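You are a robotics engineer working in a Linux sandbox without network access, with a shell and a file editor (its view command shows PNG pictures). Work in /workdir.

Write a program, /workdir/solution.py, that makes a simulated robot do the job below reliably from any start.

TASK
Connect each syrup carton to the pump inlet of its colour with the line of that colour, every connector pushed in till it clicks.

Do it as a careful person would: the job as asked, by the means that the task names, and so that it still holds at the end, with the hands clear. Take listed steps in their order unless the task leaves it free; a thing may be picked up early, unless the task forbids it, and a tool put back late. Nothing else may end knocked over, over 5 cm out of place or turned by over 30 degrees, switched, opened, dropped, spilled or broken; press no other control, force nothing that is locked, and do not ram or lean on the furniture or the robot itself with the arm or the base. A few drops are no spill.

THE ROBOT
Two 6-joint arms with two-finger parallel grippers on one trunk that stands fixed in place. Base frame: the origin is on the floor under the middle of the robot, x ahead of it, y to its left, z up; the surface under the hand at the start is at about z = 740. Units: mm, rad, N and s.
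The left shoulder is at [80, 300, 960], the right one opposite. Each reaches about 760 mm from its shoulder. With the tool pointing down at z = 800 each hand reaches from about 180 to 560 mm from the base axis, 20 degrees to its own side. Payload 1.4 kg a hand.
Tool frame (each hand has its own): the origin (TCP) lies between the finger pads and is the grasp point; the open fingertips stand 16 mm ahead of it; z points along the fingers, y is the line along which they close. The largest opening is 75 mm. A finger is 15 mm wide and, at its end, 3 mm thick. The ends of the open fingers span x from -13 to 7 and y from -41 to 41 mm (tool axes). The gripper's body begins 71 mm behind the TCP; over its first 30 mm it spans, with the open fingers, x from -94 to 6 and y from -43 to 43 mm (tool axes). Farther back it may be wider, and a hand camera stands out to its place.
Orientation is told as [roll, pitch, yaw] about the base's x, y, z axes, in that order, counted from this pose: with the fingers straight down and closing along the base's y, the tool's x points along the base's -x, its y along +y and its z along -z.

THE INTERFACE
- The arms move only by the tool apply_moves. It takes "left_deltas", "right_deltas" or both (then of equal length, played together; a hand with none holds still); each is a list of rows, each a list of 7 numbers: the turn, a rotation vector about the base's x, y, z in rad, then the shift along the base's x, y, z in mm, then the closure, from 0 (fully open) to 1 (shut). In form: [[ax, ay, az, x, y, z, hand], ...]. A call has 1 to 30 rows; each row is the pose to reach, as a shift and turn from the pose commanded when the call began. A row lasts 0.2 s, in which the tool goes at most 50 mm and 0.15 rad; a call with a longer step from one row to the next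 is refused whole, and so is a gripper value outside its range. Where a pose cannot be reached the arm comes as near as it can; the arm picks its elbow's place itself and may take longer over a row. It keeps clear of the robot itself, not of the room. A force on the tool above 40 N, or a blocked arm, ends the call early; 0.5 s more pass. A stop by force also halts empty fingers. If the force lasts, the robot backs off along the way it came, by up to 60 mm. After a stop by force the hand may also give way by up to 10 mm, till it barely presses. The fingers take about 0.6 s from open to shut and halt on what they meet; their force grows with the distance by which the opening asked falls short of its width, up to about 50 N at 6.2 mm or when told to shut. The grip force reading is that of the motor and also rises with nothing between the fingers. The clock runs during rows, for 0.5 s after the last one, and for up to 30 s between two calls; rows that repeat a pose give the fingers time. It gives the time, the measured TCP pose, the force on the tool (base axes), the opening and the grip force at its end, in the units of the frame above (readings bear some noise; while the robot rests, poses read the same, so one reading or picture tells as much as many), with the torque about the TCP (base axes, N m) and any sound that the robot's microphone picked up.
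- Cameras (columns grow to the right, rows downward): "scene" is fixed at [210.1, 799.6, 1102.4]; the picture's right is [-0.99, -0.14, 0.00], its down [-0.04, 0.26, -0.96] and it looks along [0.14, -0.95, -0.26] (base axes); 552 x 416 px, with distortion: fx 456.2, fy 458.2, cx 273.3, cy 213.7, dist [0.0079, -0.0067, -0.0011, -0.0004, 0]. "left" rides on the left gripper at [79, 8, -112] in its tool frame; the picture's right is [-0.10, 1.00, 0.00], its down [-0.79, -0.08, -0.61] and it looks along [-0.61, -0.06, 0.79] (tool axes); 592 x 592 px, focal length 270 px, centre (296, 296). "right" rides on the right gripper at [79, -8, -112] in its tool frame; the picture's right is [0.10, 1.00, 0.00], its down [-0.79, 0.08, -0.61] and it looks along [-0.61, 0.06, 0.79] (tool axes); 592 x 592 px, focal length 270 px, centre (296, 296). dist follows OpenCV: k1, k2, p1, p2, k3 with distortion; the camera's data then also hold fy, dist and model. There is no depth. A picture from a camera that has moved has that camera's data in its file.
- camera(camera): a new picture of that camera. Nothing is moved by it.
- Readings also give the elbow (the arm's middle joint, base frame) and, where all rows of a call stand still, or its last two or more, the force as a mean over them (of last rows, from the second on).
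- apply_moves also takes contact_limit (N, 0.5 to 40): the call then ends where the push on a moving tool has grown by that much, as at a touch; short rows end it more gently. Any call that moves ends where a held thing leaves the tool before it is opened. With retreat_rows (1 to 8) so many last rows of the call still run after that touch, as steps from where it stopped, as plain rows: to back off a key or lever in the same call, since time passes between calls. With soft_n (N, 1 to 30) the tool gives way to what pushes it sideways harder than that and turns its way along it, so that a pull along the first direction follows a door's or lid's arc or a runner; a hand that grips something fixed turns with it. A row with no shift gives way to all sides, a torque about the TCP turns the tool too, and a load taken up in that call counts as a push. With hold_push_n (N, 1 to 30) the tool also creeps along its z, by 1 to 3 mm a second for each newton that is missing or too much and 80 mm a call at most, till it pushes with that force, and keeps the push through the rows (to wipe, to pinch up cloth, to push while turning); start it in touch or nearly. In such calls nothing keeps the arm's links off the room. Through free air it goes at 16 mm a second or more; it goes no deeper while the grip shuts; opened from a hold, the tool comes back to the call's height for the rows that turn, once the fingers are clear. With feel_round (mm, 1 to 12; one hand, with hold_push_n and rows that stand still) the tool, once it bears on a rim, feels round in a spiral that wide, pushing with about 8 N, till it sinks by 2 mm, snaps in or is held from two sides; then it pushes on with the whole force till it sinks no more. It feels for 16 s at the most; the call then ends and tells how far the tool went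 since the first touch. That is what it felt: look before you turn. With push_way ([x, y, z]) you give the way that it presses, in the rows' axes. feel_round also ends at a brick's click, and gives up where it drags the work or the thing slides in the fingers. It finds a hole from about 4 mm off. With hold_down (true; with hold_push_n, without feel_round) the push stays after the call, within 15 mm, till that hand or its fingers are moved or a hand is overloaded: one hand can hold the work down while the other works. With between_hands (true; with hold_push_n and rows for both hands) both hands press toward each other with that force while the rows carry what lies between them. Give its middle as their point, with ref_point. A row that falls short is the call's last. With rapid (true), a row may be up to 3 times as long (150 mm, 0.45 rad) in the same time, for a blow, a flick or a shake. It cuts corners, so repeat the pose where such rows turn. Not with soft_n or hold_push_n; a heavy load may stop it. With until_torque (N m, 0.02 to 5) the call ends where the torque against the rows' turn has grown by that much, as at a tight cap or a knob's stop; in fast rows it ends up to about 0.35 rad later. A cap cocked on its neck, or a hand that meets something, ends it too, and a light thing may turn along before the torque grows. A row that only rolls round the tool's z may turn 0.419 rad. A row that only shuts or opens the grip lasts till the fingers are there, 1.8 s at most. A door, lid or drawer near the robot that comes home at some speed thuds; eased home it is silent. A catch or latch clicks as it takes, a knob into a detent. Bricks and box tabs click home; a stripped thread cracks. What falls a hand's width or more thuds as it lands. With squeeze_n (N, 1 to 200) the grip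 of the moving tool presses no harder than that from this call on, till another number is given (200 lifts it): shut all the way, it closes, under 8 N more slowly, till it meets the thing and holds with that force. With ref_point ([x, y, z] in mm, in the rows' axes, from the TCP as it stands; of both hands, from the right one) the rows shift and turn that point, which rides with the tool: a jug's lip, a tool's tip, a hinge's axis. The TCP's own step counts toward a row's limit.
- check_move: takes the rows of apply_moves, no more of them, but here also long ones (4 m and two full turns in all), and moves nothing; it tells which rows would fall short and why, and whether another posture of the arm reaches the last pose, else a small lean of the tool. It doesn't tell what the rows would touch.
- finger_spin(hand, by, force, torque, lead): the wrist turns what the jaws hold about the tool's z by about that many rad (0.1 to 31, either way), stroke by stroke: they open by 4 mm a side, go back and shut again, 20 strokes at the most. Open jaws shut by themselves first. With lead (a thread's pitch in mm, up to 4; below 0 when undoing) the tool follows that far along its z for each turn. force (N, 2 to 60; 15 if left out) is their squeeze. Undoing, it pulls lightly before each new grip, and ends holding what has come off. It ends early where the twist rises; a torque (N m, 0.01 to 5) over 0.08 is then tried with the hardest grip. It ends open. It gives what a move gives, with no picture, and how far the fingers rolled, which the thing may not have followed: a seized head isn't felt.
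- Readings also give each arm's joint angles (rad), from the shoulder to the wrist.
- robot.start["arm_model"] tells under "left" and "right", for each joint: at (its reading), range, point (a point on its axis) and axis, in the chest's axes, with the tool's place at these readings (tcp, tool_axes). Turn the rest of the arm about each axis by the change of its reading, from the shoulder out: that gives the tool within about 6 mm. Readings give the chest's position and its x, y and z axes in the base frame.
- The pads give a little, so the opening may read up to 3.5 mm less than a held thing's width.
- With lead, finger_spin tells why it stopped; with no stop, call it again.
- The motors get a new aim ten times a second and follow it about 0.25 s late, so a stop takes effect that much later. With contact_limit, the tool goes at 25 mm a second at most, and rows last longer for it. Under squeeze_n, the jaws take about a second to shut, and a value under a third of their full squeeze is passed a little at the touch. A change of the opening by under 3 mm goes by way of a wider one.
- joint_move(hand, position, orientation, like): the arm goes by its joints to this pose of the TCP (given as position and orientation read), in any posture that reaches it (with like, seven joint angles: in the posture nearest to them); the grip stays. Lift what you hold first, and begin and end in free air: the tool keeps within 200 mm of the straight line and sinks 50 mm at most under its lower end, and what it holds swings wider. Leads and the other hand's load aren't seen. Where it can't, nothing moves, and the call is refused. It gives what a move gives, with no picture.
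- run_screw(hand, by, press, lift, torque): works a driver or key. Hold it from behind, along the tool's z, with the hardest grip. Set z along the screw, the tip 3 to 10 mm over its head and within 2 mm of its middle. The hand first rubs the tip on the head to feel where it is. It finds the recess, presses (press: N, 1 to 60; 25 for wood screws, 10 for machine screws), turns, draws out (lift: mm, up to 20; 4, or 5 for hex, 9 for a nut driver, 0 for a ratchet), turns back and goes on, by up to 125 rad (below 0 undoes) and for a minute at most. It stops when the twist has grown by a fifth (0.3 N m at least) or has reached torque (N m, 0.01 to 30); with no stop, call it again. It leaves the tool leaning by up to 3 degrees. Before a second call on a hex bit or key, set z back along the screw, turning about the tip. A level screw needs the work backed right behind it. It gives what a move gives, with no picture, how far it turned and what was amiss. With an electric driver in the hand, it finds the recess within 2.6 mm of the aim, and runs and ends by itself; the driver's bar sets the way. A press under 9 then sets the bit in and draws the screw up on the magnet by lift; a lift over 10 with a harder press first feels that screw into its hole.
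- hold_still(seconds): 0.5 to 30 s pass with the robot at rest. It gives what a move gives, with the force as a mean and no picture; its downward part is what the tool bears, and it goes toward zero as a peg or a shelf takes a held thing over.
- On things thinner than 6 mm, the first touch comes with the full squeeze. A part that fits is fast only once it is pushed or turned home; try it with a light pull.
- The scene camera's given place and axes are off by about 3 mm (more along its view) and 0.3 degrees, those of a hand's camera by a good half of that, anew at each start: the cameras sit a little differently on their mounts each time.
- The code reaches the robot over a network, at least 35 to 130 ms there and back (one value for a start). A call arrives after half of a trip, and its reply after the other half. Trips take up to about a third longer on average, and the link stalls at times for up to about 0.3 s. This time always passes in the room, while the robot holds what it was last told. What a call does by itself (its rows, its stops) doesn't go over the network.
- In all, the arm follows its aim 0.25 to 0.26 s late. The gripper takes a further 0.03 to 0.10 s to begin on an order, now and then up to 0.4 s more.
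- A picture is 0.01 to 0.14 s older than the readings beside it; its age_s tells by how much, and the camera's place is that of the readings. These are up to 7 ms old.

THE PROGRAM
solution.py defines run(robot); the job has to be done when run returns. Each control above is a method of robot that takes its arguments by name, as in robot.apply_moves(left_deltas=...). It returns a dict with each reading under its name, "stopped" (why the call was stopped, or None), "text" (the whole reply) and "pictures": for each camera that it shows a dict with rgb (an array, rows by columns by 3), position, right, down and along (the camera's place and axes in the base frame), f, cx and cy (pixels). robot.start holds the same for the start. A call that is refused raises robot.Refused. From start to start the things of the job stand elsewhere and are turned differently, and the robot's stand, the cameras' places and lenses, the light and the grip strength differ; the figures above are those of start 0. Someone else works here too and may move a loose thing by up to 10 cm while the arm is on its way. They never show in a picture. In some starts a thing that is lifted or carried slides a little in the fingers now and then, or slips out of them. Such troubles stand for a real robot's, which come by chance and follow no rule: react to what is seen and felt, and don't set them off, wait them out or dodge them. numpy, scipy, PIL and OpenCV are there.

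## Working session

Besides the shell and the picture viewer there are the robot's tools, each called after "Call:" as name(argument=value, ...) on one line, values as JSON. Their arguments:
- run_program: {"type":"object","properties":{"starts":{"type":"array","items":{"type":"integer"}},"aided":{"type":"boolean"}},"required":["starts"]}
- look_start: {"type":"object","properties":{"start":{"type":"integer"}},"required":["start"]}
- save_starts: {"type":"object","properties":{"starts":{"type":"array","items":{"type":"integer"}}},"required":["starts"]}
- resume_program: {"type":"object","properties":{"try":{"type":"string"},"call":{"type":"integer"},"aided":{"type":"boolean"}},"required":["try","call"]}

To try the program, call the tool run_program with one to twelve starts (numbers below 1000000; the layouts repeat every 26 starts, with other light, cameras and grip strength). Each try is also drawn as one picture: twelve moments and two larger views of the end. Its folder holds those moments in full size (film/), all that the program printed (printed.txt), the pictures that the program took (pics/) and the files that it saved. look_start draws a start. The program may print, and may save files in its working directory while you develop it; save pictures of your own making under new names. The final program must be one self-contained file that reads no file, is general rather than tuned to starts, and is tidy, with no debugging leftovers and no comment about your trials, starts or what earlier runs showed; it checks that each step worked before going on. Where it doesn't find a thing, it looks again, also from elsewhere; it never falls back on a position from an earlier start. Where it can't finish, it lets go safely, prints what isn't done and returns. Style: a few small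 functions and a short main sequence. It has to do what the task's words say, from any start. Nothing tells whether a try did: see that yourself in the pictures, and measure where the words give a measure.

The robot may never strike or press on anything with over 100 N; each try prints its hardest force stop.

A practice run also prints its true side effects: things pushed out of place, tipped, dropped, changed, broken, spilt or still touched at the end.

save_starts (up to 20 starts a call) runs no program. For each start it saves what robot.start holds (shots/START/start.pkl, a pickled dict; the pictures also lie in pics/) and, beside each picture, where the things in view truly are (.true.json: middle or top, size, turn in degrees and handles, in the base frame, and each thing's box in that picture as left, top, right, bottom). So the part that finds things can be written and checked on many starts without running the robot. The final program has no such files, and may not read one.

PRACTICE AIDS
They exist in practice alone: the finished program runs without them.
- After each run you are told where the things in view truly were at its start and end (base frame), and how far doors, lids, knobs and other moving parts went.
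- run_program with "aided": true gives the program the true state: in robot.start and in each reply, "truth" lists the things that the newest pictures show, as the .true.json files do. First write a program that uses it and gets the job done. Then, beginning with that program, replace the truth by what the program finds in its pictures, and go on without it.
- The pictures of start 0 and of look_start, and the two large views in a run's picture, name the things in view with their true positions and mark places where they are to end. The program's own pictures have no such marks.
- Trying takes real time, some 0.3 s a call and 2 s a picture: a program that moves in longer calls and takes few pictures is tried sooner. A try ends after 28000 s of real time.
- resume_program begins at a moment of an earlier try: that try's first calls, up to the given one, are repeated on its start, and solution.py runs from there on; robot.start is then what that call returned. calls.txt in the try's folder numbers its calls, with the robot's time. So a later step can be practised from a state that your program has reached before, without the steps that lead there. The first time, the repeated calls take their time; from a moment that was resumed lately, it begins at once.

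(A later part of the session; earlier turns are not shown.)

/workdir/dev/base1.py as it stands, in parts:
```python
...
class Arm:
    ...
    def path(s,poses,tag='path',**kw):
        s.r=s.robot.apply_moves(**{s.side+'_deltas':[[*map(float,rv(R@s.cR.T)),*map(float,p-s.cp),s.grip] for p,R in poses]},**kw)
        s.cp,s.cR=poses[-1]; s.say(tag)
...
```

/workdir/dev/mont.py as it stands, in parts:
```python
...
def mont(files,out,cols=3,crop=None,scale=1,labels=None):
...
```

Call:
run_program(starts=[0,3,9,13,19,20], aided=true)

```text
start 0: the program ran to its end; ended at 83 s after 60 calls; force stops 0; side effects: none; picture: runs/004_start0/film.png
truly, at the start (base frame, mm): red syrup line middle [322.0, 296.0, 744.0]; red connector middle [432.0, 268.0, 748.0], turned 54.0 degrees; red connector middle [382.0, 200.0, 748.0], turned 54.0 degrees; green syrup line middle [308.0, -74.0, 744.0]; green connector middle [421.0, -86.0, 748.0], turned 62.0 degrees; green connector middle [382.0, -161.0, 748.0], turned 62.0 degrees; orange syrup line middle [262.0, 85.0, 744.0]; orange connector middle [365.0, 36.0, 748.0], turned 86.0 degrees; orange connector middle [370.0, 120.0, 748.0], turned 86.0 degrees; yellow syrup line middle [257.0, -291.0, 744.0]; yellow connector middle [357.0, -345.0, 748.0], turned 83.0 degrees; yellow connector middle [367.0, -262.0, 748.0], turned 83.0 degrees; cranberry syrup carton middle [551.0, 278.0, 820.0], turned -91.0 degrees; orange syrup carton middle [552.0, -203.0, 820.0], turned -90.0 degrees; napkin caddy middle [417.0, 482.0, 758.0], turned -90.0 degrees; lime syrup carton middle [552.0, 163.0, 820.0], turned -90.0 degrees
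truly, at the end (base frame, mm): red syrup line middle [322.0, 296.0, 744.0]; red connector middle [432.0, 268.0, 748.0], turned 54.0 degrees; red connector middle [382.0, 200.0, 748.0], turned 54.0 degrees; green syrup line middle [308.0, -74.0, 744.0]; green connector middle [421.0, -86.0, 748.0], turned 62.0 degrees; green connector middle [382.0, -161.0, 748.0], turned 62.0 degrees; orange syrup line middle [262.0, 85.0, 744.0]; orange connector middle [365.0, 36.0, 748.0], turned 86.0 degrees; orange connector middle [370.0, 120.0, 748.0], turned 86.0 degrees; yellow syrup line middle [257.0, -291.0, 744.0]; yellow connector middle [357.0, -345.0, 748.0], turned 83.0 degrees; yellow connector middle [367.0, -262.0, 748.0], turned 83.0 degrees; valve piston middle [377.0, -522.0, 768.0], turned 90.0 degrees; valve sleeve middle [272.0, -522.0, 760.0], turned 90.0 degrees; napkin caddy middle [417.0, 482.0, 758.0], turned -90.0 degrees; valve piston middle [377.0, -577.0, 768.0], turned 90.0 degrees
75.1 stop=None
30 step t=40.1 p=[358.5 -94.8 949.2] err=[ 8.5  5.2 -0.8] lag=[ -2. -21.  14.  25. -17. -21.] F=[3.8, 4.4, 0.9] op=75.1 stop=None
31 step t=42.6 p=[ 298.  -402.5  996.9] err=[-2.  -2.5 -3.1] lag=[  4.   6. -18.  15. -18. -19.] F=[-4.2, 3.7, -4.4] op=75.1 stop=None
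32 step t=44.3 p=[326.6 249.4 966.8] err=[-3.4 -0.6  6.8] lag=[  3.  17.  12. -25.  17.  19.] F=[-0.9, 1.6, 2.7] op=75.1 stop=None
34 step t=46.6 p=[337.2  31.7 961.1] err=[-2.8  1.7  1.1] lag=[  5.  27. -33.  24.  20.  18.] F=[-5.4, 6.2, -4.4] op=75.1 stop=None
36 step t=48.2 p=[345.8 -49.4 886.4] err=[-4.2  0.6  6.4] lag=[  3.  19.   4. -23.  31.  14.] F=[-0.3, 1.6, 1.9] op=75.1 stop=None
38 step t=50.2 p=[350.6 122.8 876.8] err=[ 0.6  2.8 -3.2] lag=[  3. -20.  14. -20. -13. -12.] F=[4.5, -5.4, -0.9] op=75.1 stop=None
40 step t=52.0 p=[350.2 282.4 877.1] err=[ 0.2  2.4 -2.9] lag=[ -1. -24.  16. -15. -21. -18.] F=[5.4, -1.1, 1.1] op=75.1 stop=None
42 step t=53.4 p=[385.1 301.2 810.6] err=[-4.9  1.2 -4.4] lag=[ -2.  -5.  -2. -15. -13.  -9.] F=[0.6, -1.6, 2.4] op=75.1 stop=None
44 dither t=57.8 p=[385.  301.4 811.1] err=[-5.   1.4 -3.9] lag=[ 4. -2. -9. -5.  1.  3.] F=[-1.6, 2.4, -0.6] op=75.1 stop=None
45 step t=59.5 p=[389.5 249.4 815.8] err=[-0.5 -0.6  0.8] lag=[  7.  13. -21.  31.  23.  21.] F=[-5.0, 4.7, 1.2] op=75.1 stop=None
47 step t=62.0 p=[385.8 200.3 810.4] err=[-4.2  0.3 -4.6] lag=[-10.  -7.  -8.   0. -22. -20.] F=[-1.7, -2.6, 0.1] op=75.1 stop=None
49 step t=63.8 p=[400.5  97.9 818.7] err=[ 0.5 -2.1  3.7] lag=[  6.  16. -12.  19.  29.  23.] F=[-3.7, 5.0, 2.4] op=75.1 stop=None
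51 dither t=68.2 p=[398.1 100.6 813.1] err=[-1.9  0.6 -1.9] lag=[-2. -1. -8.  7. -2. -1.] F=[-1.1, 1.9, 0.0] op=75.1 stop=None
52 step t=69.9 p=[352.3  55.9 802.8] err=[ 2.3  5.9 -7.2] lag=[ 11. -25.  16. -23. -12. -13.] F=[4.4, -3.5, -3.7] op=75.1 stop=None
54 step t=72.3 p=[370.2  -0.8 814.2] err=[ 0.2 -0.8  4.2] lag=[  6.  25. -20.  24.  21.  22.] F=[-3.0, 7.9, 0.7] op=75.1 stop=None
56 step t=74.1 p=[403.  -80.3 824.1] err=[3.  9.7 9.1] lag=[ 10.  30. -17. -19. -19. -14.] F=[-4.1, 6.6, 1.6] op=75.1 stop=None
58 dither t=78.5 p=[399.2 -89.  812.1] err=[-0.8  1.  -2.9] lag=[-0. -3. -5.  4.  1.  0.] F=[1.5, -2.8, -0.3] op=75.1 stop=None
59 step t=80.5 p=[354.9  93.2 954.4] err=[ 4.9 -6.8  4.4] lag=[-15.  -7.  17.  12. -24. -21.] F=[2.9, -4.2, 1.2] op=75.1 stop=None
60 step t=83.0 p=[297.4 398.9 999.4] err=[-2.6 -1.1 -0.6] lag=[-10.  19. -19.  11. -22. -24.] F=[-4.6, -2.9, -4.7] op=75.1 stop=None

start 3: the program ran to its end; ended at 82 s after 60 calls; force stops 0; side effects: none; picture: runs/004_start3/film.png
truly, at the start (base frame, mm): red syrup line middle [310.0, 231.0, 746.0]; red connector middle [428.0, 268.0, 748.0], turned 91.0 degrees; red connector middle [401.0, 188.0, 748.0], turned 91.0 degrees; green syrup line middle [357.0, -78.0, 744.0]; green connector middle [450.0, -12.0, 748.0], turned 104.0 degrees; green connector middle [470.0, -94.0, 748.0], turned 104.0 degrees; orange syrup line middle [306.0, 107.0, 745.0]; orange connector middle [412.0, 52.0, 748.0], turned 80.0 degrees; orange connector middle [401.0, 115.0, 749.0], turned 68.0 degrees; yellow syrup line middle [293.0, -316.0, 744.0]; yellow connector middle [407.0, -307.0, 748.0], turned 116.0 degrees; yellow connector middle [370.0, -232.0, 748.0], turned 116.0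 degrees; orange syrup carton middle [584.0, -195.0, 820.0], turned -87.0 degrees; lime syrup carton middle [593.0, 150.0, 820.0], turned -89.0 degrees; tonic syrup carton middle [602.0, -315.0, 820.0], turned -90.0 degrees; cranberry syrup carton middle [588.0, 281.0, 820.0], turned -90.0 degrees
truly, at the end (base frame, mm): red syrup line middle [310.0, 231.0, 746.0]; red connector middle [428.0, 268.0, 748.0], turned 91.0 degrees; red connector middle [401.0, 188.0, 748.0], turned 91.0 degrees; green syrup line middle [357.0, -78.0, 744.0]; green connector middle [450.0, -12.0, 748.0], turned 104.0 degrees; green connector middle [470.0, -94.0, 748.0], turned 104.0 degrees; orange syrup line middle [306.0, 107.0, 745.0]; orange connector middle [412.0, 52.0, 748.0], turned 80.0 degrees; orange connector middle [401.0, 115.0, 749.0], turned 68.0 degrees; yellow syrup line middle [293.0, -316.0, 744.0]; yellow connector middle [407.0, -307.0, 748.0], turned 116.0 degrees; yellow connector middle [370.0, -232.0, 748.0], turned 116.0 degrees; valve sleeve middle [322.0, -522.0, 760.0], turned 90.0 degrees; valve piston middle [427.0, -522.0, 768.0], turned 90.0 degrees; valve sleeve middle [322.0, -577.0, 760.0], turned 90.0 degrees; napkin caddy middle [467.0, 482.0, 758.0], turned -90.0 degrees
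 op=75.0 stop=None
30 step t=39.7 p=[357.8 -95.6 951.3] err=[7.8 4.4 1.3] lag=[ -3. -10.   7.  29. -16. -10.] F=[4.1, 5.1, 2.2] op=75.0 stop=None
31 step t=42.2 p=[ 298.4 -399.4  996.4] err=[-1.6  0.6 -3.6] lag=[ -6.  17. -29.  25. -16. -29.] F=[-5.4, 3.4, -5.4] op=75.0 stop=None
32 step t=43.8 p=[326.8 247.4 967.9] err=[-3.2 -2.6  7.9] lag=[ -5.  13.  20. -32.  14.  13.] F=[-0.3, 1.0, 2.5] op=75.0 stop=None
34 step t=46.0 p=[337.1  30.5 961.8] err=[-2.9  0.5  1.8] lag=[  2.  20. -21.  13.  18.  15.] F=[-4.9, 6.4, -3.8] op=75.0 stop=None
36 step t=47.5 p=[345.8 -49.7 886.2] err=[-4.2  0.3  6.2] lag=[  0.  21.  -3. -15.  24.  13.] F=[0.4, -0.2, 2.6] op=75.0 stop=None
38 step t=49.4 p=[350.7 119.7 878.6] err=[ 0.7 -0.3 -1.4] lag=[ -5. -21.  22. -24. -16. -17.] F=[2.3, -5.4, 1.1] op=75.0 stop=None
40 step t=51.2 p=[348.2 282.5 879.3] err=[-1.8  2.5 -0.7] lag=[ -0.  -7.  11. -24. -19. -20.] F=[5.7, -1.6, 0.4] op=75.0 stop=None
42 step t=52.6 p=[385.8 299.5 814.2] err=[-4.2 -0.5 -0.8] lag=[ -8.  10.  -1. -26. -16. -14.] F=[0.3, -2.0, 3.3] op=75.0 stop=None
44 dither t=57.0 p=[387.3 299.8 812.4] err=[-2.7 -0.2 -2.6] lag=[-2. -4. -2. -6. -4. -4.] F=[0.6, -0.6, 0.7] op=75.0 stop=None
45 step t=58.6 p=[389.1 249.6 817.5] err=[-0.9 -0.4  2.5] lag=[  9.  23. -23.  28.  28.  26.] F=[-5.6, 3.3, 1.0] op=75.0 stop=None
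47 step t=61.1 p=[384.6 200.7 811.3] err=[-5.4  0.7 -3.7] lag=[ -7.   0.  -9.  -9. -14. -13.] F=[-1.6, -2.2, -0.4] op=75.0 stop=None
49 step t=62.8 p=[399.5  97.5 819.5] err=[-0.5 -2.5  4.5] lag=[  3.  20. -15.  19.  27.  24.] F=[-4.1, 5.7, 2.1] op=75.0 stop=None
51 dither t=67.1 p=[398.  100.9 812.6] err=[-2.   0.9 -2.4] lag=[ 1. -2. -4. -1.  7.  3.] F=[1.4, -0.8, -0.9] op=75.0 stop=None
52 step t=68.7 p=[350.4  57.3 801.4] err=[ 0.4  7.3 -8.6] lag=[ 12. -23.   6. -16.  -7. -10.] F=[4.7, -4.2, -3.7] op=75.0 stop=None
54 step t=71.1 p=[371.4  -0.  813.5] err=[ 1.4 -0.   3.5] lag=[  9.  23. -22.  30.  20.  24.] F=[-2.8, 8.0, 1.4] op=75.0 stop=None
56 step t=72.8 p=[401.5 -81.4 822.4] err=[1.5 8.6 7.4] lag=[  7.  24. -12. -25. -19. -21.] F=[-5.0, 7.9, 0.9] op=75.0 stop=None
58 dither t=77.2 p=[399.9 -90.7 812.3] err=[-0.1 -0.7 -2.7] lag=[-1. -9.  5. -0. -0. -1.] F=[-0.7, 0.9, 0.3] op=75.0 stop=None
59 step t=79.2 p=[357.   93.5 954.4] err=[ 7.  -6.5  4.4] lag=[-10. -11.  21.  15. -20. -15.] F=[2.5, -4.1, 1.8] op=75.0 stop=None
60 step t=81.6 p=[299.  402.6 998.5] err=[-1.   2.6 -1.5] lag=[  1.  10. -15.  17. -18. -13.] F=[-4.7, -2.3, -4.2] op=75.0 stop=None

start 9: the program ran to its end; ended at 82 s after 60 calls; force stops 0; side effects: none; picture: runs/004_start9/film.png
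truly, at the start (base frame, mm): red syrup line middle [227.0, 54.0, 743.0]; red connector middle [322.0, 117.0, 748.0], turned 102.0 degrees; red connector middle [339.0, 34.0, 748.0], turned 102.0 degrees; green syrup line middle [308.0, -155.0, 744.0]; green connector middle [417.0, -141.0, 749.0], turned 73.0 degrees; green connector middle [402.0, -226.0, 748.0], turned 74.0 degrees; orange syrup line middle [338.0, -69.0, 746.0]; orange connector middle [450.0, -69.0, 748.0], turned 112.0 degrees; orange connector middle [421.0, 9.0, 748.0], turned 112.0 degrees; yellow syrup line middle [254.0, -323.0, 744.0]; yellow connector middle [345.0, -392.0, 748.0], turned 75.0 degrees; yellow connector middle [367.0, -310.0, 748.0], turned 75.0 degrees; orange syrup carton middle [538.0, -246.0, 820.0], turned -86.0 degrees; cranberry syrup carton middle [539.0, 231.0, 820.0], turned -86.0 degrees; napkin caddy middle [417.0, 432.0, 758.0], turned -90.0 degrees; tonic syrup carton middle [552.0, -365.0, 820.0], turned -90.0 degrees
truly, at the end (base frame, mm): red syrup line middle [227.0, 54.0, 743.0]; red connector middle [322.0, 117.0, 748.0], turned 102.0 degrees; red connector middle [339.0, 34.0, 748.0], turned 102.0 degrees; green syrup line middle [308.0, -155.0, 744.0]; green connector middle [417.0, -141.0, 749.0], turned 73.0 degrees; green connector middle [402.0, -226.0, 748.0], turned 74.0 degrees; orange syrup line middle [338.0, -69.0, 746.0]; orange connector middle [450.0, -69.0, 748.0], turned 112.0 degrees; orange connector middle [421.0, 9.0, 748.0], turned 112.0 degrees; yellow syrup line middle [254.0, -323.0, 744.0]; yellow connector middle [345.0, -392.0, 748.0], turned 75.0 degrees; yellow connector middle [367.0, -310.0, 748.0], turned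 75.0 degrees; napkin caddy middle [417.0, 432.0, 758.0], turned -90.0 degrees; valve piston middle [377.0, -572.0, 768.0], turned 90.0 degrees; valve sleeve middle [272.0, -572.0, 760.0], turned 90.0 degrees; tonic syrup carton middle [552.0, -365.0, 820.0], turned -90.0 degrees
0, -2.0, 0.0] op=75.1 stop=None
30 step t=39.9 p=[360.3 -94.2 950.6] err=[10.3  5.8  0.6] lag=[ -3. -24.  21.  25. -21. -17.] F=[2.9, 2.8, 1.1] op=75.1 stop=None
31 step t=42.3 p=[ 298.5 -404.9  998.8] err=[-1.5 -4.9 -1.2] lag=[ 13.   4.  -9.  12. -13.  -9.] F=[-3.7, 2.9, -4.8] op=75.1 stop=None
32 step t=44.0 p=[332.8 252.4 962.7] err=[2.8 2.4 2.7] lag=[21. -3. 12. -2. 27. 38.] F=[0.6, 0.1, 2.6] op=75.1 stop=None
34 step t=46.2 p=[338.3  34.1 959.6] err=[-1.7  4.1 -0.4] lag=[ 12.  26. -36.  24.  22.  27.] F=[-5.3, 5.7, -4.5] op=75.1 stop=None
36 step t=47.8 p=[346.1 -50.3 887.1] err=[-3.9 -0.3  7.1] lag=[  1.  21.   1. -16.  28.  18.] F=[1.3, 0.8, 2.7] op=75.1 stop=None
38 step t=49.8 p=[350.2 121.  877.8] err=[ 0.2  1.  -2.2] lag=[ -3. -17.  14. -19. -17. -19.] F=[4.3, -5.1, 0.0] op=75.1 stop=None
40 step t=51.5 p=[351.7 283.8 882. ] err=[1.7 3.8 2. ] lag=[  7. -14.  26. -29. -16. -18.] F=[6.0, -2.0, 1.7] op=75.1 stop=None
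42 step t=52.9 p=[387.1 301.6 818.4] err=[-2.9  1.6  3.4] lag=[  2.  24.  10. -51.  -9. -12.] F=[0.0, -1.8, 2.8] op=75.1 stop=None
44 dither t=57.2 p=[389.6 300.7 815.3] err=[-0.4  0.7  0.3] lag=[ 2.  3.  2. -7. -1.  1.] F=[-0.3, 0.5, 0.1] op=75.1 stop=None
45 step t=58.9 p=[390.4 246.8 816.8] err=[ 0.4 -3.2  1.8] lag=[-0. 11. -6. 10. 23. 21.] F=[-4.8, 3.6, 1.6] op=75.1 stop=None
47 step t=61.2 p=[386.3 200.3 810.8] err=[-3.7  0.3 -4.2] lag=[-11.  -7.   1. -13. -25. -25.] F=[-0.4, -1.9, -1.0] op=75.1 stop=None
49 step t=63.0 p=[399.5  99.7 819.5] err=[-0.5 -0.3  4.5] lag=[  6.  24. -21.  24.  26.  29.] F=[-3.4, 5.1, 1.6] op=75.1 stop=None
51 dither t=67.4 p=[399.1 101.7 814.4] err=[-0.9  1.7 -0.6] lag=[ 2.  2. -6.  3.  0.  4.] F=[-0.5, 2.9, -0.3] op=75.1 stop=None
52 step t=69.0 p=[351.6  54.5 803.4] err=[ 1.6  4.5 -6.6] lag=[  8. -24.  18. -26. -12. -18.] F=[3.5, -3.7, -3.5] op=75.1 stop=None
54 step t=71.4 p=[370.9  -1.2 814.8] err=[ 0.9 -1.2  4.8] lag=[  8.  22. -12.  18.  23.  29.] F=[-3.1, 8.1, 2.0] op=75.1 stop=None
56 step t=73.2 p=[400.5 -80.  820.5] err=[ 0.5 10.   5.5] lag=[  8.  30. -32.  -7. -17. -22.] F=[-3.9, 8.3, 1.6] op=75.1 stop=None
58 dither t=77.6 p=[398.9 -89.4 812.6] err=[-1.1  0.6 -2.4] lag=[-1. -2. -5.  4.  1. -1.] F=[-2.3, 4.4, -0.8] op=75.1 stop=None
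59 step t=79.6 p=[356.2  95.4 953.4] err=[ 6.2 -4.6  3.4] lag=[ -7.  -4.  10.  20. -20. -17.] F=[2.8, -4.5, 2.0] op=75.1 stop=None
60 step t=82.1 p=[297.4 400.5 996.7] err=[-2.6  0.5 -3.3] lag=[ -1.  14. -25.  18. -16. -22.] F=[-4.5, -2.9, -4.7] op=75.1 stop=None

start 13: the program ran to its end; ended at 77 s after 60 calls; force stops 0; side effects: none; picture: runs/004_start13/film.png
truly, at the start (base frame, mm): red syrup line middle [339.0, 376.0, 744.0]; red connector middle [448.0, 407.0, 748.0], turned 84.0 degrees; red connector middle [440.0, 324.0, 748.0], turned 85.0 degrees; green syrup line middle [360.0, -13.0, 744.0]; green connector middle [455.0, 50.0, 748.0], turned 102.0 degrees; green connector middle [472.0, -32.0, 748.0], turned 102.0 degrees; orange syrup line middle [323.0, 184.0, 744.0]; orange connector middle [424.0, 132.0, 748.0], turned 84.0 degrees; orange connector middle [433.0, 215.0, 748.0], turned 84.0 degrees; yellow syrup line middle [289.0, -168.0, 744.0]; yellow connector middle [387.0, -226.0, 748.0], turned 81.0 degrees; yellow connector middle [400.0, -143.0, 748.0], turned 81.0 degrees; valve piston middle [427.0, -422.0, 768.0], turned 90.0 degrees; valve sleeve middle [322.0, -422.0, 760.0], turned 90.0 degrees; valve piston middle [427.0, -477.0, 768.0], turned 90.0 degrees; tonic syrup carton middle [593.0, -223.0, 820.0], turned -95.0 degrees
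truly, at the end (base frame, mm): red syrup line middle [339.0, 376.0, 744.0]; red connector middle [448.0, 407.0, 748.0], turned 84.0 degrees; red connector middle [440.0, 324.0, 748.0], turned 85.0 degrees; green syrup line middle [360.0, -13.0, 744.0]; green connector middle [455.0, 50.0, 748.0], turned 102.0 degrees; green connector middle [472.0, -32.0, 748.0], turned 102.0 degrees; orange syrup line middle [323.0, 184.0, 744.0]; orange connector middle [424.0, 132.0, 748.0], turned 84.0 degrees; orange connector middle [433.0, 215.0, 748.0], turned 84.0 degrees; yellow syrup line middle [289.0, -168.0, 744.0]; yellow connector middle [387.0, -226.0, 748.0], turned 81.0 degrees; yellow connector middle [400.0, -143.0, 748.0], turned 81.0 degrees; valve sleeve middle [322.0, -422.0, 760.0], turned 90.0 degrees; valve sleeve middle [322.0, -477.0, 760.0], turned 90.0 degrees; valve piston middle [427.0, -422.0, 768.0], turned 90.0 degrees; valve piston middle [427.0, -477.0, 768.0], turned 90.0 degrees
-1.4] op=75.0 stop=None
30 step t=37.3 p=[357.2 -94.2 951.5] err=[7.2 5.8 1.5] lag=[ -7.  -7.   4.  33. -19. -17.] F=[3.3, 3.5, 1.5] op=75.0 stop=None
31 step t=39.7 p=[ 296.6 -400.8  995.3] err=[-3.4 -0.8 -4.7] lag=[ -1.  18. -34.  24. -18. -19.] F=[-3.9, 2.3, -5.9] op=75.0 stop=None
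32 step t=41.2 p=[329.2 248.2 964.9] err=[-0.8 -1.8  4.9] lag=[  1.   9.  11. -13.  19.  21.] F=[1.3, 0.1, 3.3] op=75.0 stop=None
34 step t=43.3 p=[337.5  29.9 960.4] err=[-2.5 -0.1  0.4] lag=[  3.  19. -25.  21.  20.  17.] F=[-4.5, 6.5, -4.4] op=75.0 stop=None
36 step t=44.7 p=[347.  -52.1 888.1] err=[-3.  -2.1  8.1] lag=[ -0.  12.  20. -30.  24.  13.] F=[0.2, 0.3, 2.6] op=75.0 stop=None
38 step t=46.5 p=[351.5 121.6 877.2] err=[ 1.5  1.6 -2.8] lag=[  0. -21.  16. -16. -16. -15.] F=[4.5, -4.4, 0.1] op=75.0 stop=None
40 step t=48.1 p=[348.5 282.1 879.5] err=[-1.5  2.1 -0.5] lag=[ -2.  -6.  10. -21. -21. -21.] F=[5.9, -1.7, 0.6] op=75.0 stop=None
42 step t=49.3 p=[387.6 298.8 814.7] err=[-2.4 -1.2 -0.3] lag=[-11.   6.  11. -38. -18. -16.] F=[1.6, -2.3, 2.9] op=75.0 stop=None
44 dither t=53.5 p=[387.9 299.7 812.5] err=[-2.1 -0.3 -2.5] lag=[-1. -5. -3. -1. -1. -1.] F=[0.3, 0.0, -0.4] op=75.0 stop=None
45 step t=55.1 p=[391.7 247.3 818.4] err=[ 1.7 -2.7  3.4] lag=[ 2. 15. -8. 17. 20. 19.] F=[-4.2, 3.5, 1.2] op=75.0 stop=None
47 step t=57.3 p=[385.2 202.1 810.5] err=[-4.8  2.1 -4.5] lag=[ -5.  -3. -12.   0. -20. -19.] F=[0.0, -2.9, -2.0] op=75.0 stop=None
49 step t=58.9 p=[399.8  97.2 819.6] err=[-0.2 -2.8  4.6] lag=[  2.  20. -17.  27.  24.  26.] F=[-3.5, 4.0, 1.5] op=75.0 stop=None
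51 dither t=63.1 p=[399.5 100.9 812.4] err=[-0.5  0.9 -2.6] lag=[ 2. -7. -1.  3.  2.  1.] F=[-0.4, 0.0, -1.2] op=75.0 stop=None
52 step t=64.7 p=[350.3  55.  804. ] err=[ 0.3  5.  -6. ] lag=[  4. -18.   9. -19. -17. -16.] F=[3.9, -5.1, -3.0] op=75.0 stop=None
54 step t=66.9 p=[370.3  -0.7 813.4] err=[ 0.3 -0.7  3.4] lag=[  6.  26. -27.  36.  19.  28.] F=[-2.5, 7.3, 1.5] op=75.0 stop=None
56 step t=68.5 p=[399.  -82.2 821.2] err=[-1.   7.8  6.2] lag=[  3.  28. -24. -15. -17. -22.] F=[-5.4, 9.0, 1.9] op=75.0 stop=None
58 dither t=72.8 p=[398.3 -88.2 809.6] err=[-1.7  1.8 -5.4] lag=[-0. -8. -6.  3.  2.  1.] F=[-0.2, 2.8, -1.7] op=75.0 stop=None
59 step t=74.7 p=[358.4  96.4 953.8] err=[ 8.4 -3.6  3.8] lag=[ -1.  -7.  13.  22. -20. -13.] F=[4.1, -4.2, 2.6] op=75.0 stop=None
60 step t=77.1 p=[297.8 399.5 998.7] err=[-2.2 -0.5 -1.3] lag=[ -8.  18. -21.  15. -20. -24.] F=[-5.9, -3.4, -5.0] op=75.0 stop=None

start 19: the program ran to its end; ended at 80 s after 60 calls; force stops 0; side effects: none; picture: runs/004_start19/film.png
truly, at the start (base frame, mm): red syrup line middle [278.0, 125.0, 744.0]; red connector middle [390.0, 142.0, 748.0], turned 77.0 degrees; red connector middle [371.0, 60.0, 748.0], turned 77.0 degrees; green syrup line middle [296.0, -159.0, 746.0]; green connector middle [417.0, -156.0, 748.0], turned 62.0 degrees; green connector middle [378.0, -231.0, 748.0], turned 63.0 degrees; orange syrup line middle [258.0, -52.0, 744.0]; orange connector middle [359.0, -102.0, 748.0], turned 86.0 degrees; orange connector middle [366.0, -18.0, 748.0], turned 85.0 degrees; yellow syrup line middle [283.0, -383.0, 744.0]; yellow connector middle [394.0, -404.0, 748.0], turned 101.0 degrees; yellow connector middle [378.0, -321.0, 748.0],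 turned 101.0 degrees; napkin caddy middle [417.0, 382.0, 758.0], turned -90.0 degrees; orange syrup carton middle [531.0, -293.0, 820.0], turned -87.0 degrees; cranberry syrup carton middle [527.0, 183.0, 820.0], turned -85.0 degrees; tonic syrup carton middle [538.0, -419.0, 820.0], turned -91.0 degrees
truly, at the end (base frame, mm): red syrup line middle [278.0, 125.0, 744.0]; red connector middle [390.0, 142.0, 748.0], turned 77.0 degrees; red connector middle [371.0, 60.0, 748.0], turned 77.0 degrees; green syrup line middle [296.0, -159.0, 746.0]; green connector middle [417.0, -156.0, 748.0], turned 62.0 degrees; green connector middle [378.0, -231.0, 748.0], turned 63.0 degrees; orange syrup line middle [258.0, -52.0, 744.0]; orange connector middle [359.0, -102.0, 748.0], turned 86.0 degrees; orange connector middle [366.0, -18.0, 748.0], turned 85.0 degrees; yellow syrup line middle [283.0, -383.0, 744.0]; yellow connector middle [394.0, -404.0, 748.0], turned 101.0 degrees; yellow connector middle [378.0, -321.0, 748.0], turned 101.0 degrees; napkin caddy middle [417.0, 382.0, 758.0], turned -90.0 degrees; tonic syrup carton middle [538.0, -419.0, 820.0], turned -91.0 degrees; orange syrup carton middle [531.0, -293.0, 820.0], turned -87.0 degrees; valve piston middle [377.0, -622.0, 768.0], turned 90.0 degrees
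 op=75.0 stop=None
30 step t=38.9 p=[357.2 -95.8 953.1] err=[7.2 4.2 3.1] lag=[ -2.  -4.   7.  26. -14. -12.] F=[3.1, 3.6, 1.1] op=75.0 stop=None
31 step t=41.3 p=[ 298.  -400.5  997.7] err=[-2.  -0.5 -2.3] lag=[ -1.  17. -25.  20. -15. -21.] F=[-3.7, 3.5, -3.9] op=75.0 stop=None
32 step t=42.9 p=[330.  249.7 965.5] err=[ 0.  -0.3  5.5] lag=[  8.   9.  12. -12.  24.  30.] F=[0.2, 0.7, 3.8] op=75.0 stop=None
34 step t=45.0 p=[338.   31.6 959.5] err=[-2.   1.6 -0.5] lag=[  7.  20. -30.  23.  23.  26.] F=[-5.7, 7.0, -2.8] op=75.0 stop=None
36 step t=46.5 p=[348.  -50.7 888.6] err=[-2.  -0.7  8.6] lag=[  5.  20.   9. -20.  30.  20.] F=[-0.3, 1.1, 3.0] op=75.0 stop=None
38 step t=48.4 p=[352.6 118.9 877.5] err=[ 2.6 -1.1 -2.5] lag=[ -3. -28.  25. -17. -15. -20.] F=[4.5, -4.4, 0.7] op=75.0 stop=None
40 step t=50.1 p=[352.2 279.5 878.4] err=[ 2.2 -0.5 -1.6] lag=[-11. -27.  22. -14. -27. -33.] F=[5.4, -0.8, 0.6] op=75.0 stop=None
42 step t=51.4 p=[387.4 298.3 817.9] err=[-2.6 -1.7  2.9] lag=[-16.  21.   8. -43. -27. -23.] F=[1.2, -1.5, 3.6] op=75.0 stop=None
44 dither t=55.7 p=[389.4 299.4 815.1] err=[-0.6 -0.6  0.1] lag=[-2.  2. -1. -2. -2. -2.] F=[-0.8, -0.5, -0.4] op=75.0 stop=None
45 step t=57.4 p=[387.9 249.1 816.5] err=[-2.1 -0.9  1.5] lag=[  3.  20. -25.  28.  23.  32.] F=[-5.6, 4.3, 0.2] op=75.0 stop=None
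47 step t=59.6 p=[386.1 200.6 812.8] err=[-3.9  0.6 -2.2] lag=[-11.   3. -10.  -1. -27. -26.] F=[-0.6, -1.0, 0.0] op=75.0 stop=None
49 step t=61.3 p=[397.1  98.8 819.5] err=[-2.9 -1.2  4.5] lag=[  0.  29. -30.  29.  25.  30.] F=[-4.2, 3.7, 1.9] op=75.0 stop=None
51 dither t=65.6 p=[401.3  99.3 816.4] err=[ 1.3 -0.7  1.4] lag=[0. 1. 3. 1. 0. 3.] F=[1.2, -0.9, 0.6] op=75.0 stop=None
52 step t=67.2 p=[351.7  52.8 803. ] err=[ 1.7  2.8 -7. ] lag=[  3. -28.  16. -14. -16. -16.] F=[5.0, -3.9, -2.9] op=75.0 stop=None
54 step t=69.5 p=[369.6  -1.3 813.4] err=[-0.4 -1.3  3.4] lag=[  4.  19. -14.  17.  19.  21.] F=[-2.2, 8.4, 0.4] op=75.0 stop=None
56 step t=71.2 p=[401.  -83.1 820.9] err=[1.  6.9 5.9] lag=[  2.  20. -13. -17. -26. -28.] F=[-4.4, 9.3, 1.6] op=75.0 stop=None
58 dither t=75.5 p=[398.9 -88.9 808.7] err=[-1.1  1.1 -6.3] lag=[ -0. -13.  -0.   1.   1.  -2.] F=[0.8, -1.3, -0.9] op=75.0 stop=None
59 step t=77.5 p=[357.1  95.  953.4] err=[ 7.1 -5.   3.4] lag=[ -5.  -8.  14.  19. -16. -15.] F=[3.1, -5.0, 1.7] op=75.0 stop=None
60 step t=79.9 p=[296.6 400.9 996.8] err=[-3.4  0.9 -3.2] lag=[  2.  13. -24.  14. -16. -23.] F=[-4.4, -3.0, -5.2] op=75.0 stop=None

start 20: the program ran to its end; ended at 77 s after 60 calls; force stops 0; side effects: none; picture: runs/004_start20/film.png
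truly, at the start (base frame, mm): red syrup line middle [351.0, 185.0, 744.0]; red connector middle [456.0, 229.0, 748.0], turned 91.0 degrees; red connector middle [458.0, 145.0, 748.0], turned 91.0 degrees; green syrup line middle [342.0, -242.0, 744.0]; green connector middle [434.0, -203.0, 748.0], turned 89.0 degrees; green connector middle [456.0, -253.0, 748.0], turned 102.0 degrees; orange syrup line middle [378.0, -98.0, 744.0]; orange connector middle [494.0, -83.0, 748.0], turned 117.0 degrees; orange connector middle [453.0, -29.0, 748.0], turned 107.0 degrees; yellow syrup line middle [263.0, -335.0, 745.0]; yellow connector middle [381.0, -340.0, 748.0], turned 108.0 degrees; yellow connector middle [342.0, -247.0, 749.0], turned 118.0 degrees; napkin caddy middle [467.0, 432.0, 758.0], turned -90.0 degrees; cranberry syrup carton middle [602.0, 225.0, 820.0], turned -90.0 degrees; orange syrup carton middle [594.0, -245.0, 820.0], turned -96.0 degrees; lime syrup carton middle [572.0, 101.0, 820.0], turned -91.0 degrees
truly, at the end (base frame, mm): red syrup line middle [351.0, 185.0, 744.0]; red connector middle [456.0, 229.0, 748.0], turned 91.0 degrees; red connector middle [458.0, 145.0, 748.0], turned 91.0 degrees; green syrup line middle [342.0, -242.0, 744.0]; green connector middle [434.0, -203.0, 748.0], turned 89.0 degrees; green connector middle [456.0, -253.0, 748.0], turned 102.0 degrees; orange syrup line middle [378.0, -98.0, 744.0]; orange connector middle [494.0, -83.0, 748.0], turned 117.0 degrees; orange connector middle [453.0, -29.0, 748.0], turned 107.0 degrees; yellow syrup line middle [263.0, -335.0, 745.0]; yellow connector middle [381.0, -340.0, 748.0], turned 108.0 degrees; yellow connector middle [342.0, -247.0, 749.0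], turned 118.0 degrees; valve sleeve middle [322.0, -572.0, 760.0], turned 90.0 degrees; napkin caddy middle [467.0, 432.0, 758.0], turned -90.0 degrees; valve piston middle [427.0, -572.0, 768.0], turned 90.0 degrees; valve sleeve middle [322.0, -627.0, 760.0], turned 90.0 degrees
75.0 stop=None
30 step t=37.6 p=[355.4 -97.  951.9] err=[5.4 3.  1.9] lag=[ -1.  -1.   1.  23. -12. -14.] F=[2.3, 3.7, 1.5] op=75.0 stop=None
31 step t=39.9 p=[ 297.8 -398.9  998.2] err=[-2.2  1.1 -1.8] lag=[ -6.  19. -24.  17. -13. -23.] F=[-5.0, 3.3, -4.5] op=75.0 stop=None
32 step t=41.5 p=[327.4 246.3 966.6] err=[-2.6 -3.7  6.6] lag=[ -7.  15.  13. -21.  17.  10.] F=[0.1, 1.1, 3.7] op=75.0 stop=None
34 step t=43.5 p=[336.4  30.9 961.1] err=[-3.6  0.9  1.1] lag=[  3.  26. -31.  21.  20.  15.] F=[-5.9, 7.3, -5.7] op=75.0 stop=None
36 step t=44.9 p=[345.7 -49.4 887. ] err=[-4.3  0.6  7. ] lag=[  1.  21.   3. -24.  25.   9.] F=[0.8, 0.1, 2.6] op=75.0 stop=None
38 step t=46.7 p=[350.1 121.3 880.3] err=[0.1 1.3 0.3] lag=[ -3. -13.  21. -32. -17. -16.] F=[4.0, -6.1, 1.1] op=75.0 stop=None
40 step t=48.3 p=[351.9 279.  877.7] err=[ 1.9 -1.  -2.3] lag=[-15. -29.  20. -12. -29. -30.] F=[6.0, -1.7, 1.3] op=75.0 stop=None
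42 step t=49.5 p=[393.1 296.7 814.3] err=[ 3.1 -3.3 -0.7] lag=[-20. -14.  28. -31. -26. -20.] F=[0.2, -2.8, 3.4] op=75.0 stop=None
44 dither t=53.7 p=[390.4 299.3 813.4] err=[ 0.4 -0.7 -1.6] lag=[-3. -9.  8. -8. -2. -2.] F=[2.9, 0.3, -0.9] op=75.0 stop=None
45 step t=55.3 p=[389.9 248.  817. ] err=[-0.1 -2.   2. ] lag=[  3.  16. -17.  24.  23.  22.] F=[-5.0, 5.1, 1.3] op=75.0 stop=None
47 step t=57.5 p=[385.8 201.3 810.8] err=[-4.2  1.3 -4.2] lag=[ -8.  -4.  -9.   1. -23. -18.] F=[-2.0, -2.2, -1.9] op=75.0 stop=None
49 step t=59.1 p=[400.1  99.1 819.5] err=[ 0.1 -0.9  4.5] lag=[  7.  21. -16.  20.  27.  24.] F=[-4.6, 5.4, 1.3] op=75.0 stop=None
51 dither t=63.3 p=[400.9 101.  814.8] err=[ 0.9  1.  -0.2] lag=[ 4. -2.  5. -5.  1.  3.] F=[0.8, -0.8, 0.3] op=75.0 stop=None
52 step t=64.9 p=[352.1  55.2 802.4] err=[ 2.1  5.2 -7.6] lag=[  9. -28.  17. -22. -13. -12.] F=[5.1, -3.9, -3.2] op=75.0 stop=None
54 step t=67.1 p=[371.3  -0.9 815. ] err=[ 1.3 -0.9  5. ] lag=[ 10.  27. -19.  27.  26.  30.] F=[-3.9, 8.5, 1.3] op=75.0 stop=None
56 step t=68.8 p=[399.5 -80.8 819.6] err=[-0.5  9.2  4.6] lag=[  5.  23. -20. -21. -18. -24.] F=[-4.4, 8.6, 1.7] op=75.0 stop=None
58 dither t=73.0 p=[398.4 -89.1 808.1] err=[-1.6  0.9 -6.9] lag=[ -2. -12.  -6.   9.   0.   0.] F=[1.5, -2.6, -2.1] op=75.0 stop=None
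59 step t=74.9 p=[355.6  93.7 952.2] err=[ 5.6 -6.3  2.2] lag=[-11.  -7.   8.  24. -21. -22.] F=[4.2, -4.6, 1.1] op=75.0 stop=None
60 step t=77.3 p=[296.3 401.6 997. ] err=[-3.7  1.6 -3. ] lag=[  3.  17. -27.  17. -17. -14.] F=[-3.9, -3.7, -4.9] op=75.0 stop=None
```

```bash
cd /workdir
python3 -c "
import sys,glob; sys.path.insert(0,'dev')
from mont import mont
fs=[]
for s in [3,9,13,19,20]:
    f=sorted(glob.glob(f'runs/004_start{s}/pics/*_right.png'))[1:]; g=sorted(glob.glob(f'runs/004_start{s}/pics/*_left.png'))[1:]
    fs+=[f[1],f[4],g[8]]
mont(fs,'v/a.png',crop=(0,60,592,400),scale=.9)"
```

```text
(no output)
```

View /workdir/v/a.png

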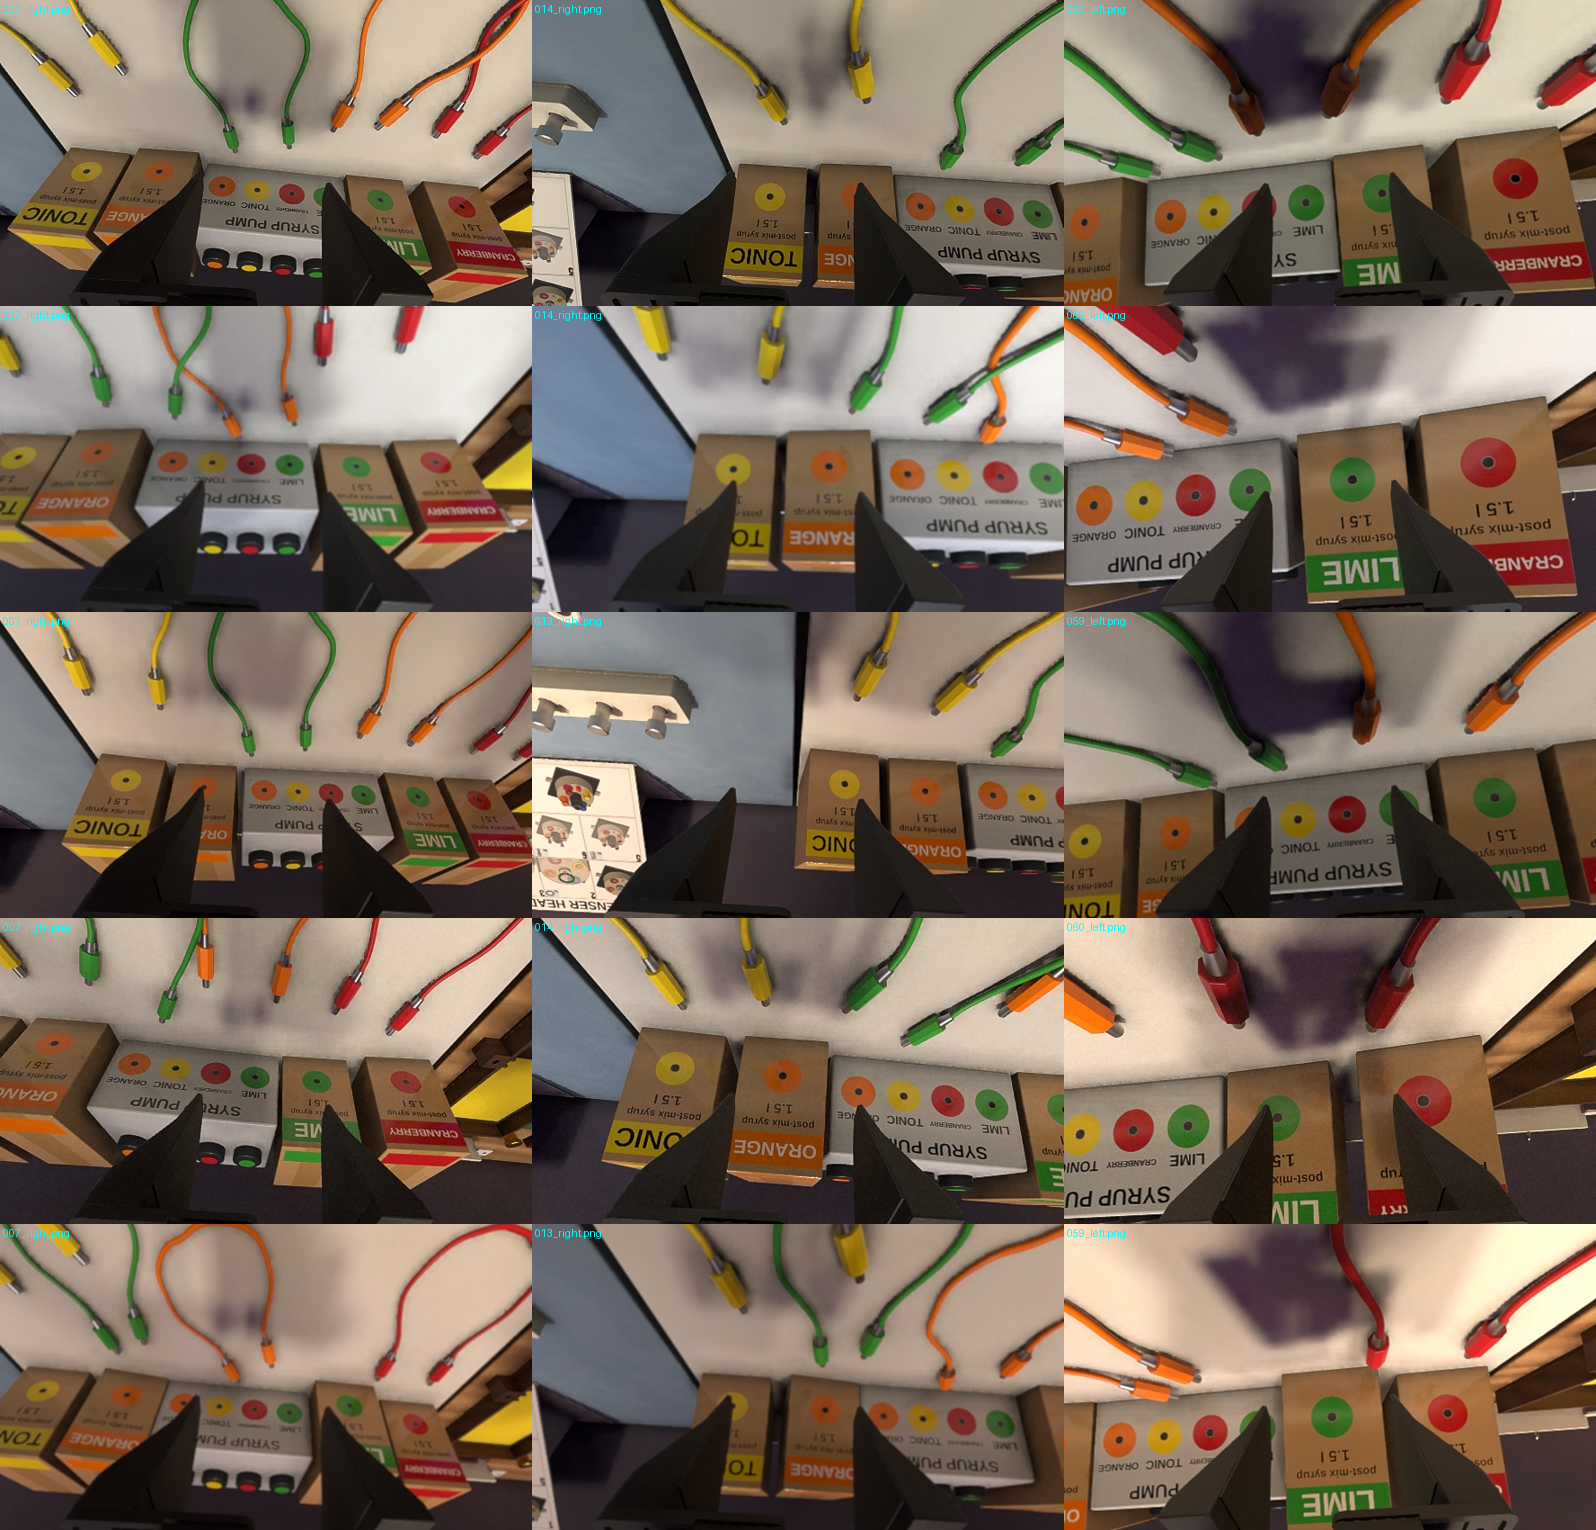

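```bash
cd /workdir; cat > dev/data.py <<'E'
import pickle,json,glob,numpy as np,cv2
def load_pic(f):
    d=json.load(open(f[:-4]+'.json')); d['rgb']=cv2.imread(f)[:,:,::-1].copy(); return d
def views(run):
    """(file, side, picture, last readings, truth) of each hand picture of a run"""
    L=pickle.load(open(run+'/log.pkl','rb')); out=[]; last=L[0][3]
    fs=sorted(f for f in glob.glob(run+'/pics/*.png') if not f.split('/')[-1].startswith('000') and 'scene' not in f); i=0
    for n,name,kw,r in L:
        if 'left_position' in r: last=r
        if name=='camera' and kw['camera']!='scene':
            out.append((fs[i],kw['camera'],load_pic(fs[i]),last,r.get('truth'))); i+=1
    return L[0][3],out
E
cat > dev/vis0.py <<'E'
import numpy as np, cv2
TABLE=740.; PORT_Z=790.; DISC=21.
class View:
    def __init__(s,pic):
        s.C=np.array(pic['position'],float); s.A=np.array([pic['right'],pic['down'],pic['along']]).T
        s.f=pic['f']; s.c=np.array([pic['cx'],pic['cy']])-.5
        rgb=cv2.GaussianBlur(pic['rgb'].astype(np.float32),(0,0),.6)
        s.img=rgb
        g=np.stack(np.meshgrid(np.arange(250,470,6.),np.arange(-300,300,6.),[TABLE]),-1).reshape(-1,3)
        px=s.sample(s.project(g)); px=px[(px.min(1)>.45*px.max(1))&(px.min(1)>40)]
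        px=px[px.sum(1)>=np.percentile(px.sum(1),50)] if len(px)>20 else np.ones((1,3))*200
        s.white=np.median(px,0); s.img=rgb/s.white
    def project(s,P):
        q=(np.asarray(P)-s.C)@s.A; return q[...,:2]/np.maximum(q[...,2:],1)*s.f+s.c
    def ray(s,uv):
        uv=np.asarray(uv,float); return np.concatenate([(uv-s.c)/s.f,np.ones(uv.shape[:-1]+(1,))],-1)@s.A.T
    def hit(s,uv,axis,level):
        r=s.ray(uv); return s.C+r*((level-s.C[axis])/r[...,axis])[...,None]
    def sample(s,uv,img=None):
        m=np.asarray(uv,np.float32); flat=m.reshape(-1,m.shape[-2] if m.ndim>2 else 1,2)
        out=cv2.remap(s.img if img is None else img,flat,None,cv2.INTER_LINEAR); return out.reshape(m.shape[:-1]+out.shape[2:])
def hue_sat(rgb):
    h=cv2.cvtColor(np.asarray(rgb,np.float32).reshape(1,-1,3),cv2.COLOR_RGB2HSV).reshape(np.shape(rgb))
    return (h[...,0]+60)%360-60,h[...,1],h[...,2]
def hole_candidates(v,face=505.):
    Y,Z=np.meshgrid(np.arange(-560,560,1.),np.arange(730,860,1.))
    P=np.stack([np.full_like(Y,face),Y,Z],-1); uv=v.project(P); flat=v.sample(uv)
    chroma=flat.max(2)-flat.min(2)
    core=cv2.GaussianBlur(chroma,(0,0),1.2); soft=cv2.GaussianBlur(chroma,(0,0),1.8)
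    ring=np.stack([np.roll(soft,(int(round(11*np.sin(a))),int(round(11*np.cos(a)))),(0,1)) for a in np.arange(12)*np.pi/6])
    low=np.sort(ring,0)[1]
    score=(low-core)/(low+.05)
    peaks=(score==cv2.dilate(score,np.ones((15,15))))&(score>.3)&(low>.1)
    return [(uv[i,j],score[i,j],P[i,j]) for i,j in zip(*np.nonzero(peaks))]
E
cat > dev/t2.py <<'E'
import sys; sys.path.insert(0,'dev')
from data import *; from vis0 import *; from mont import mont
ims=[];S=[]
for s in [0,3,9,13,19,20]:
    st,V=views(f'runs/004_start{s}')
    for i,(f,side,pic,rd,tr) in enumerate(V):
        v=View(pic); im=np.clip(v.img*220,0,255).astype(np.uint8)
        for uv,sc,P in hole_candidates(v):
            a=np.arange(24)*np.pi/12
            ring=lambda r:v.sample(v.project(P+r*np.stack([0*a,np.cos(a),np.sin(a)],1)))
            h,sa,va=hue_sat(np.median(ring(11),0)); h2,sa2,va2=hue_sat(np.median(ring(27),0))
            S.append((s,h,sa,va,h2,sa2,va2,sc,P[2]))
            cv2.circle(im,tuple(int(x) for x in uv),5,(0,255,255),1)
        if i in (1,7,21) and s in (9,19,20,3): ims.append(im)
mont(ims,'v/a.png',crop=(0,120,592,400),scale=.9)
S=np.array(S,float); np.save('v/S.npy',S)
im=np.full((500,1200,3),255,np.uint8)
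for r in S:
    cv2.circle(im,(int(200+r[1]*6),int(490-r[2]*480)),2,(0,0,255),-1); cv2.circle(im,(int(200+r[4]*6),int(490-r[5]*480)),1,(255,0,0),-1)
for h in range(-30,160,10): cv2.putText(im,str(h),(200+h*6-8,498),0,.35,(0,0,0))
for q in range(1,11): cv2.putText(im,str(q/10),(2,490-q*48+4),0,.35,(0,0,0))
cv2.imwrite('v/b.png',im)
E
python3 dev/t2.py
```

```text
(no output)
```

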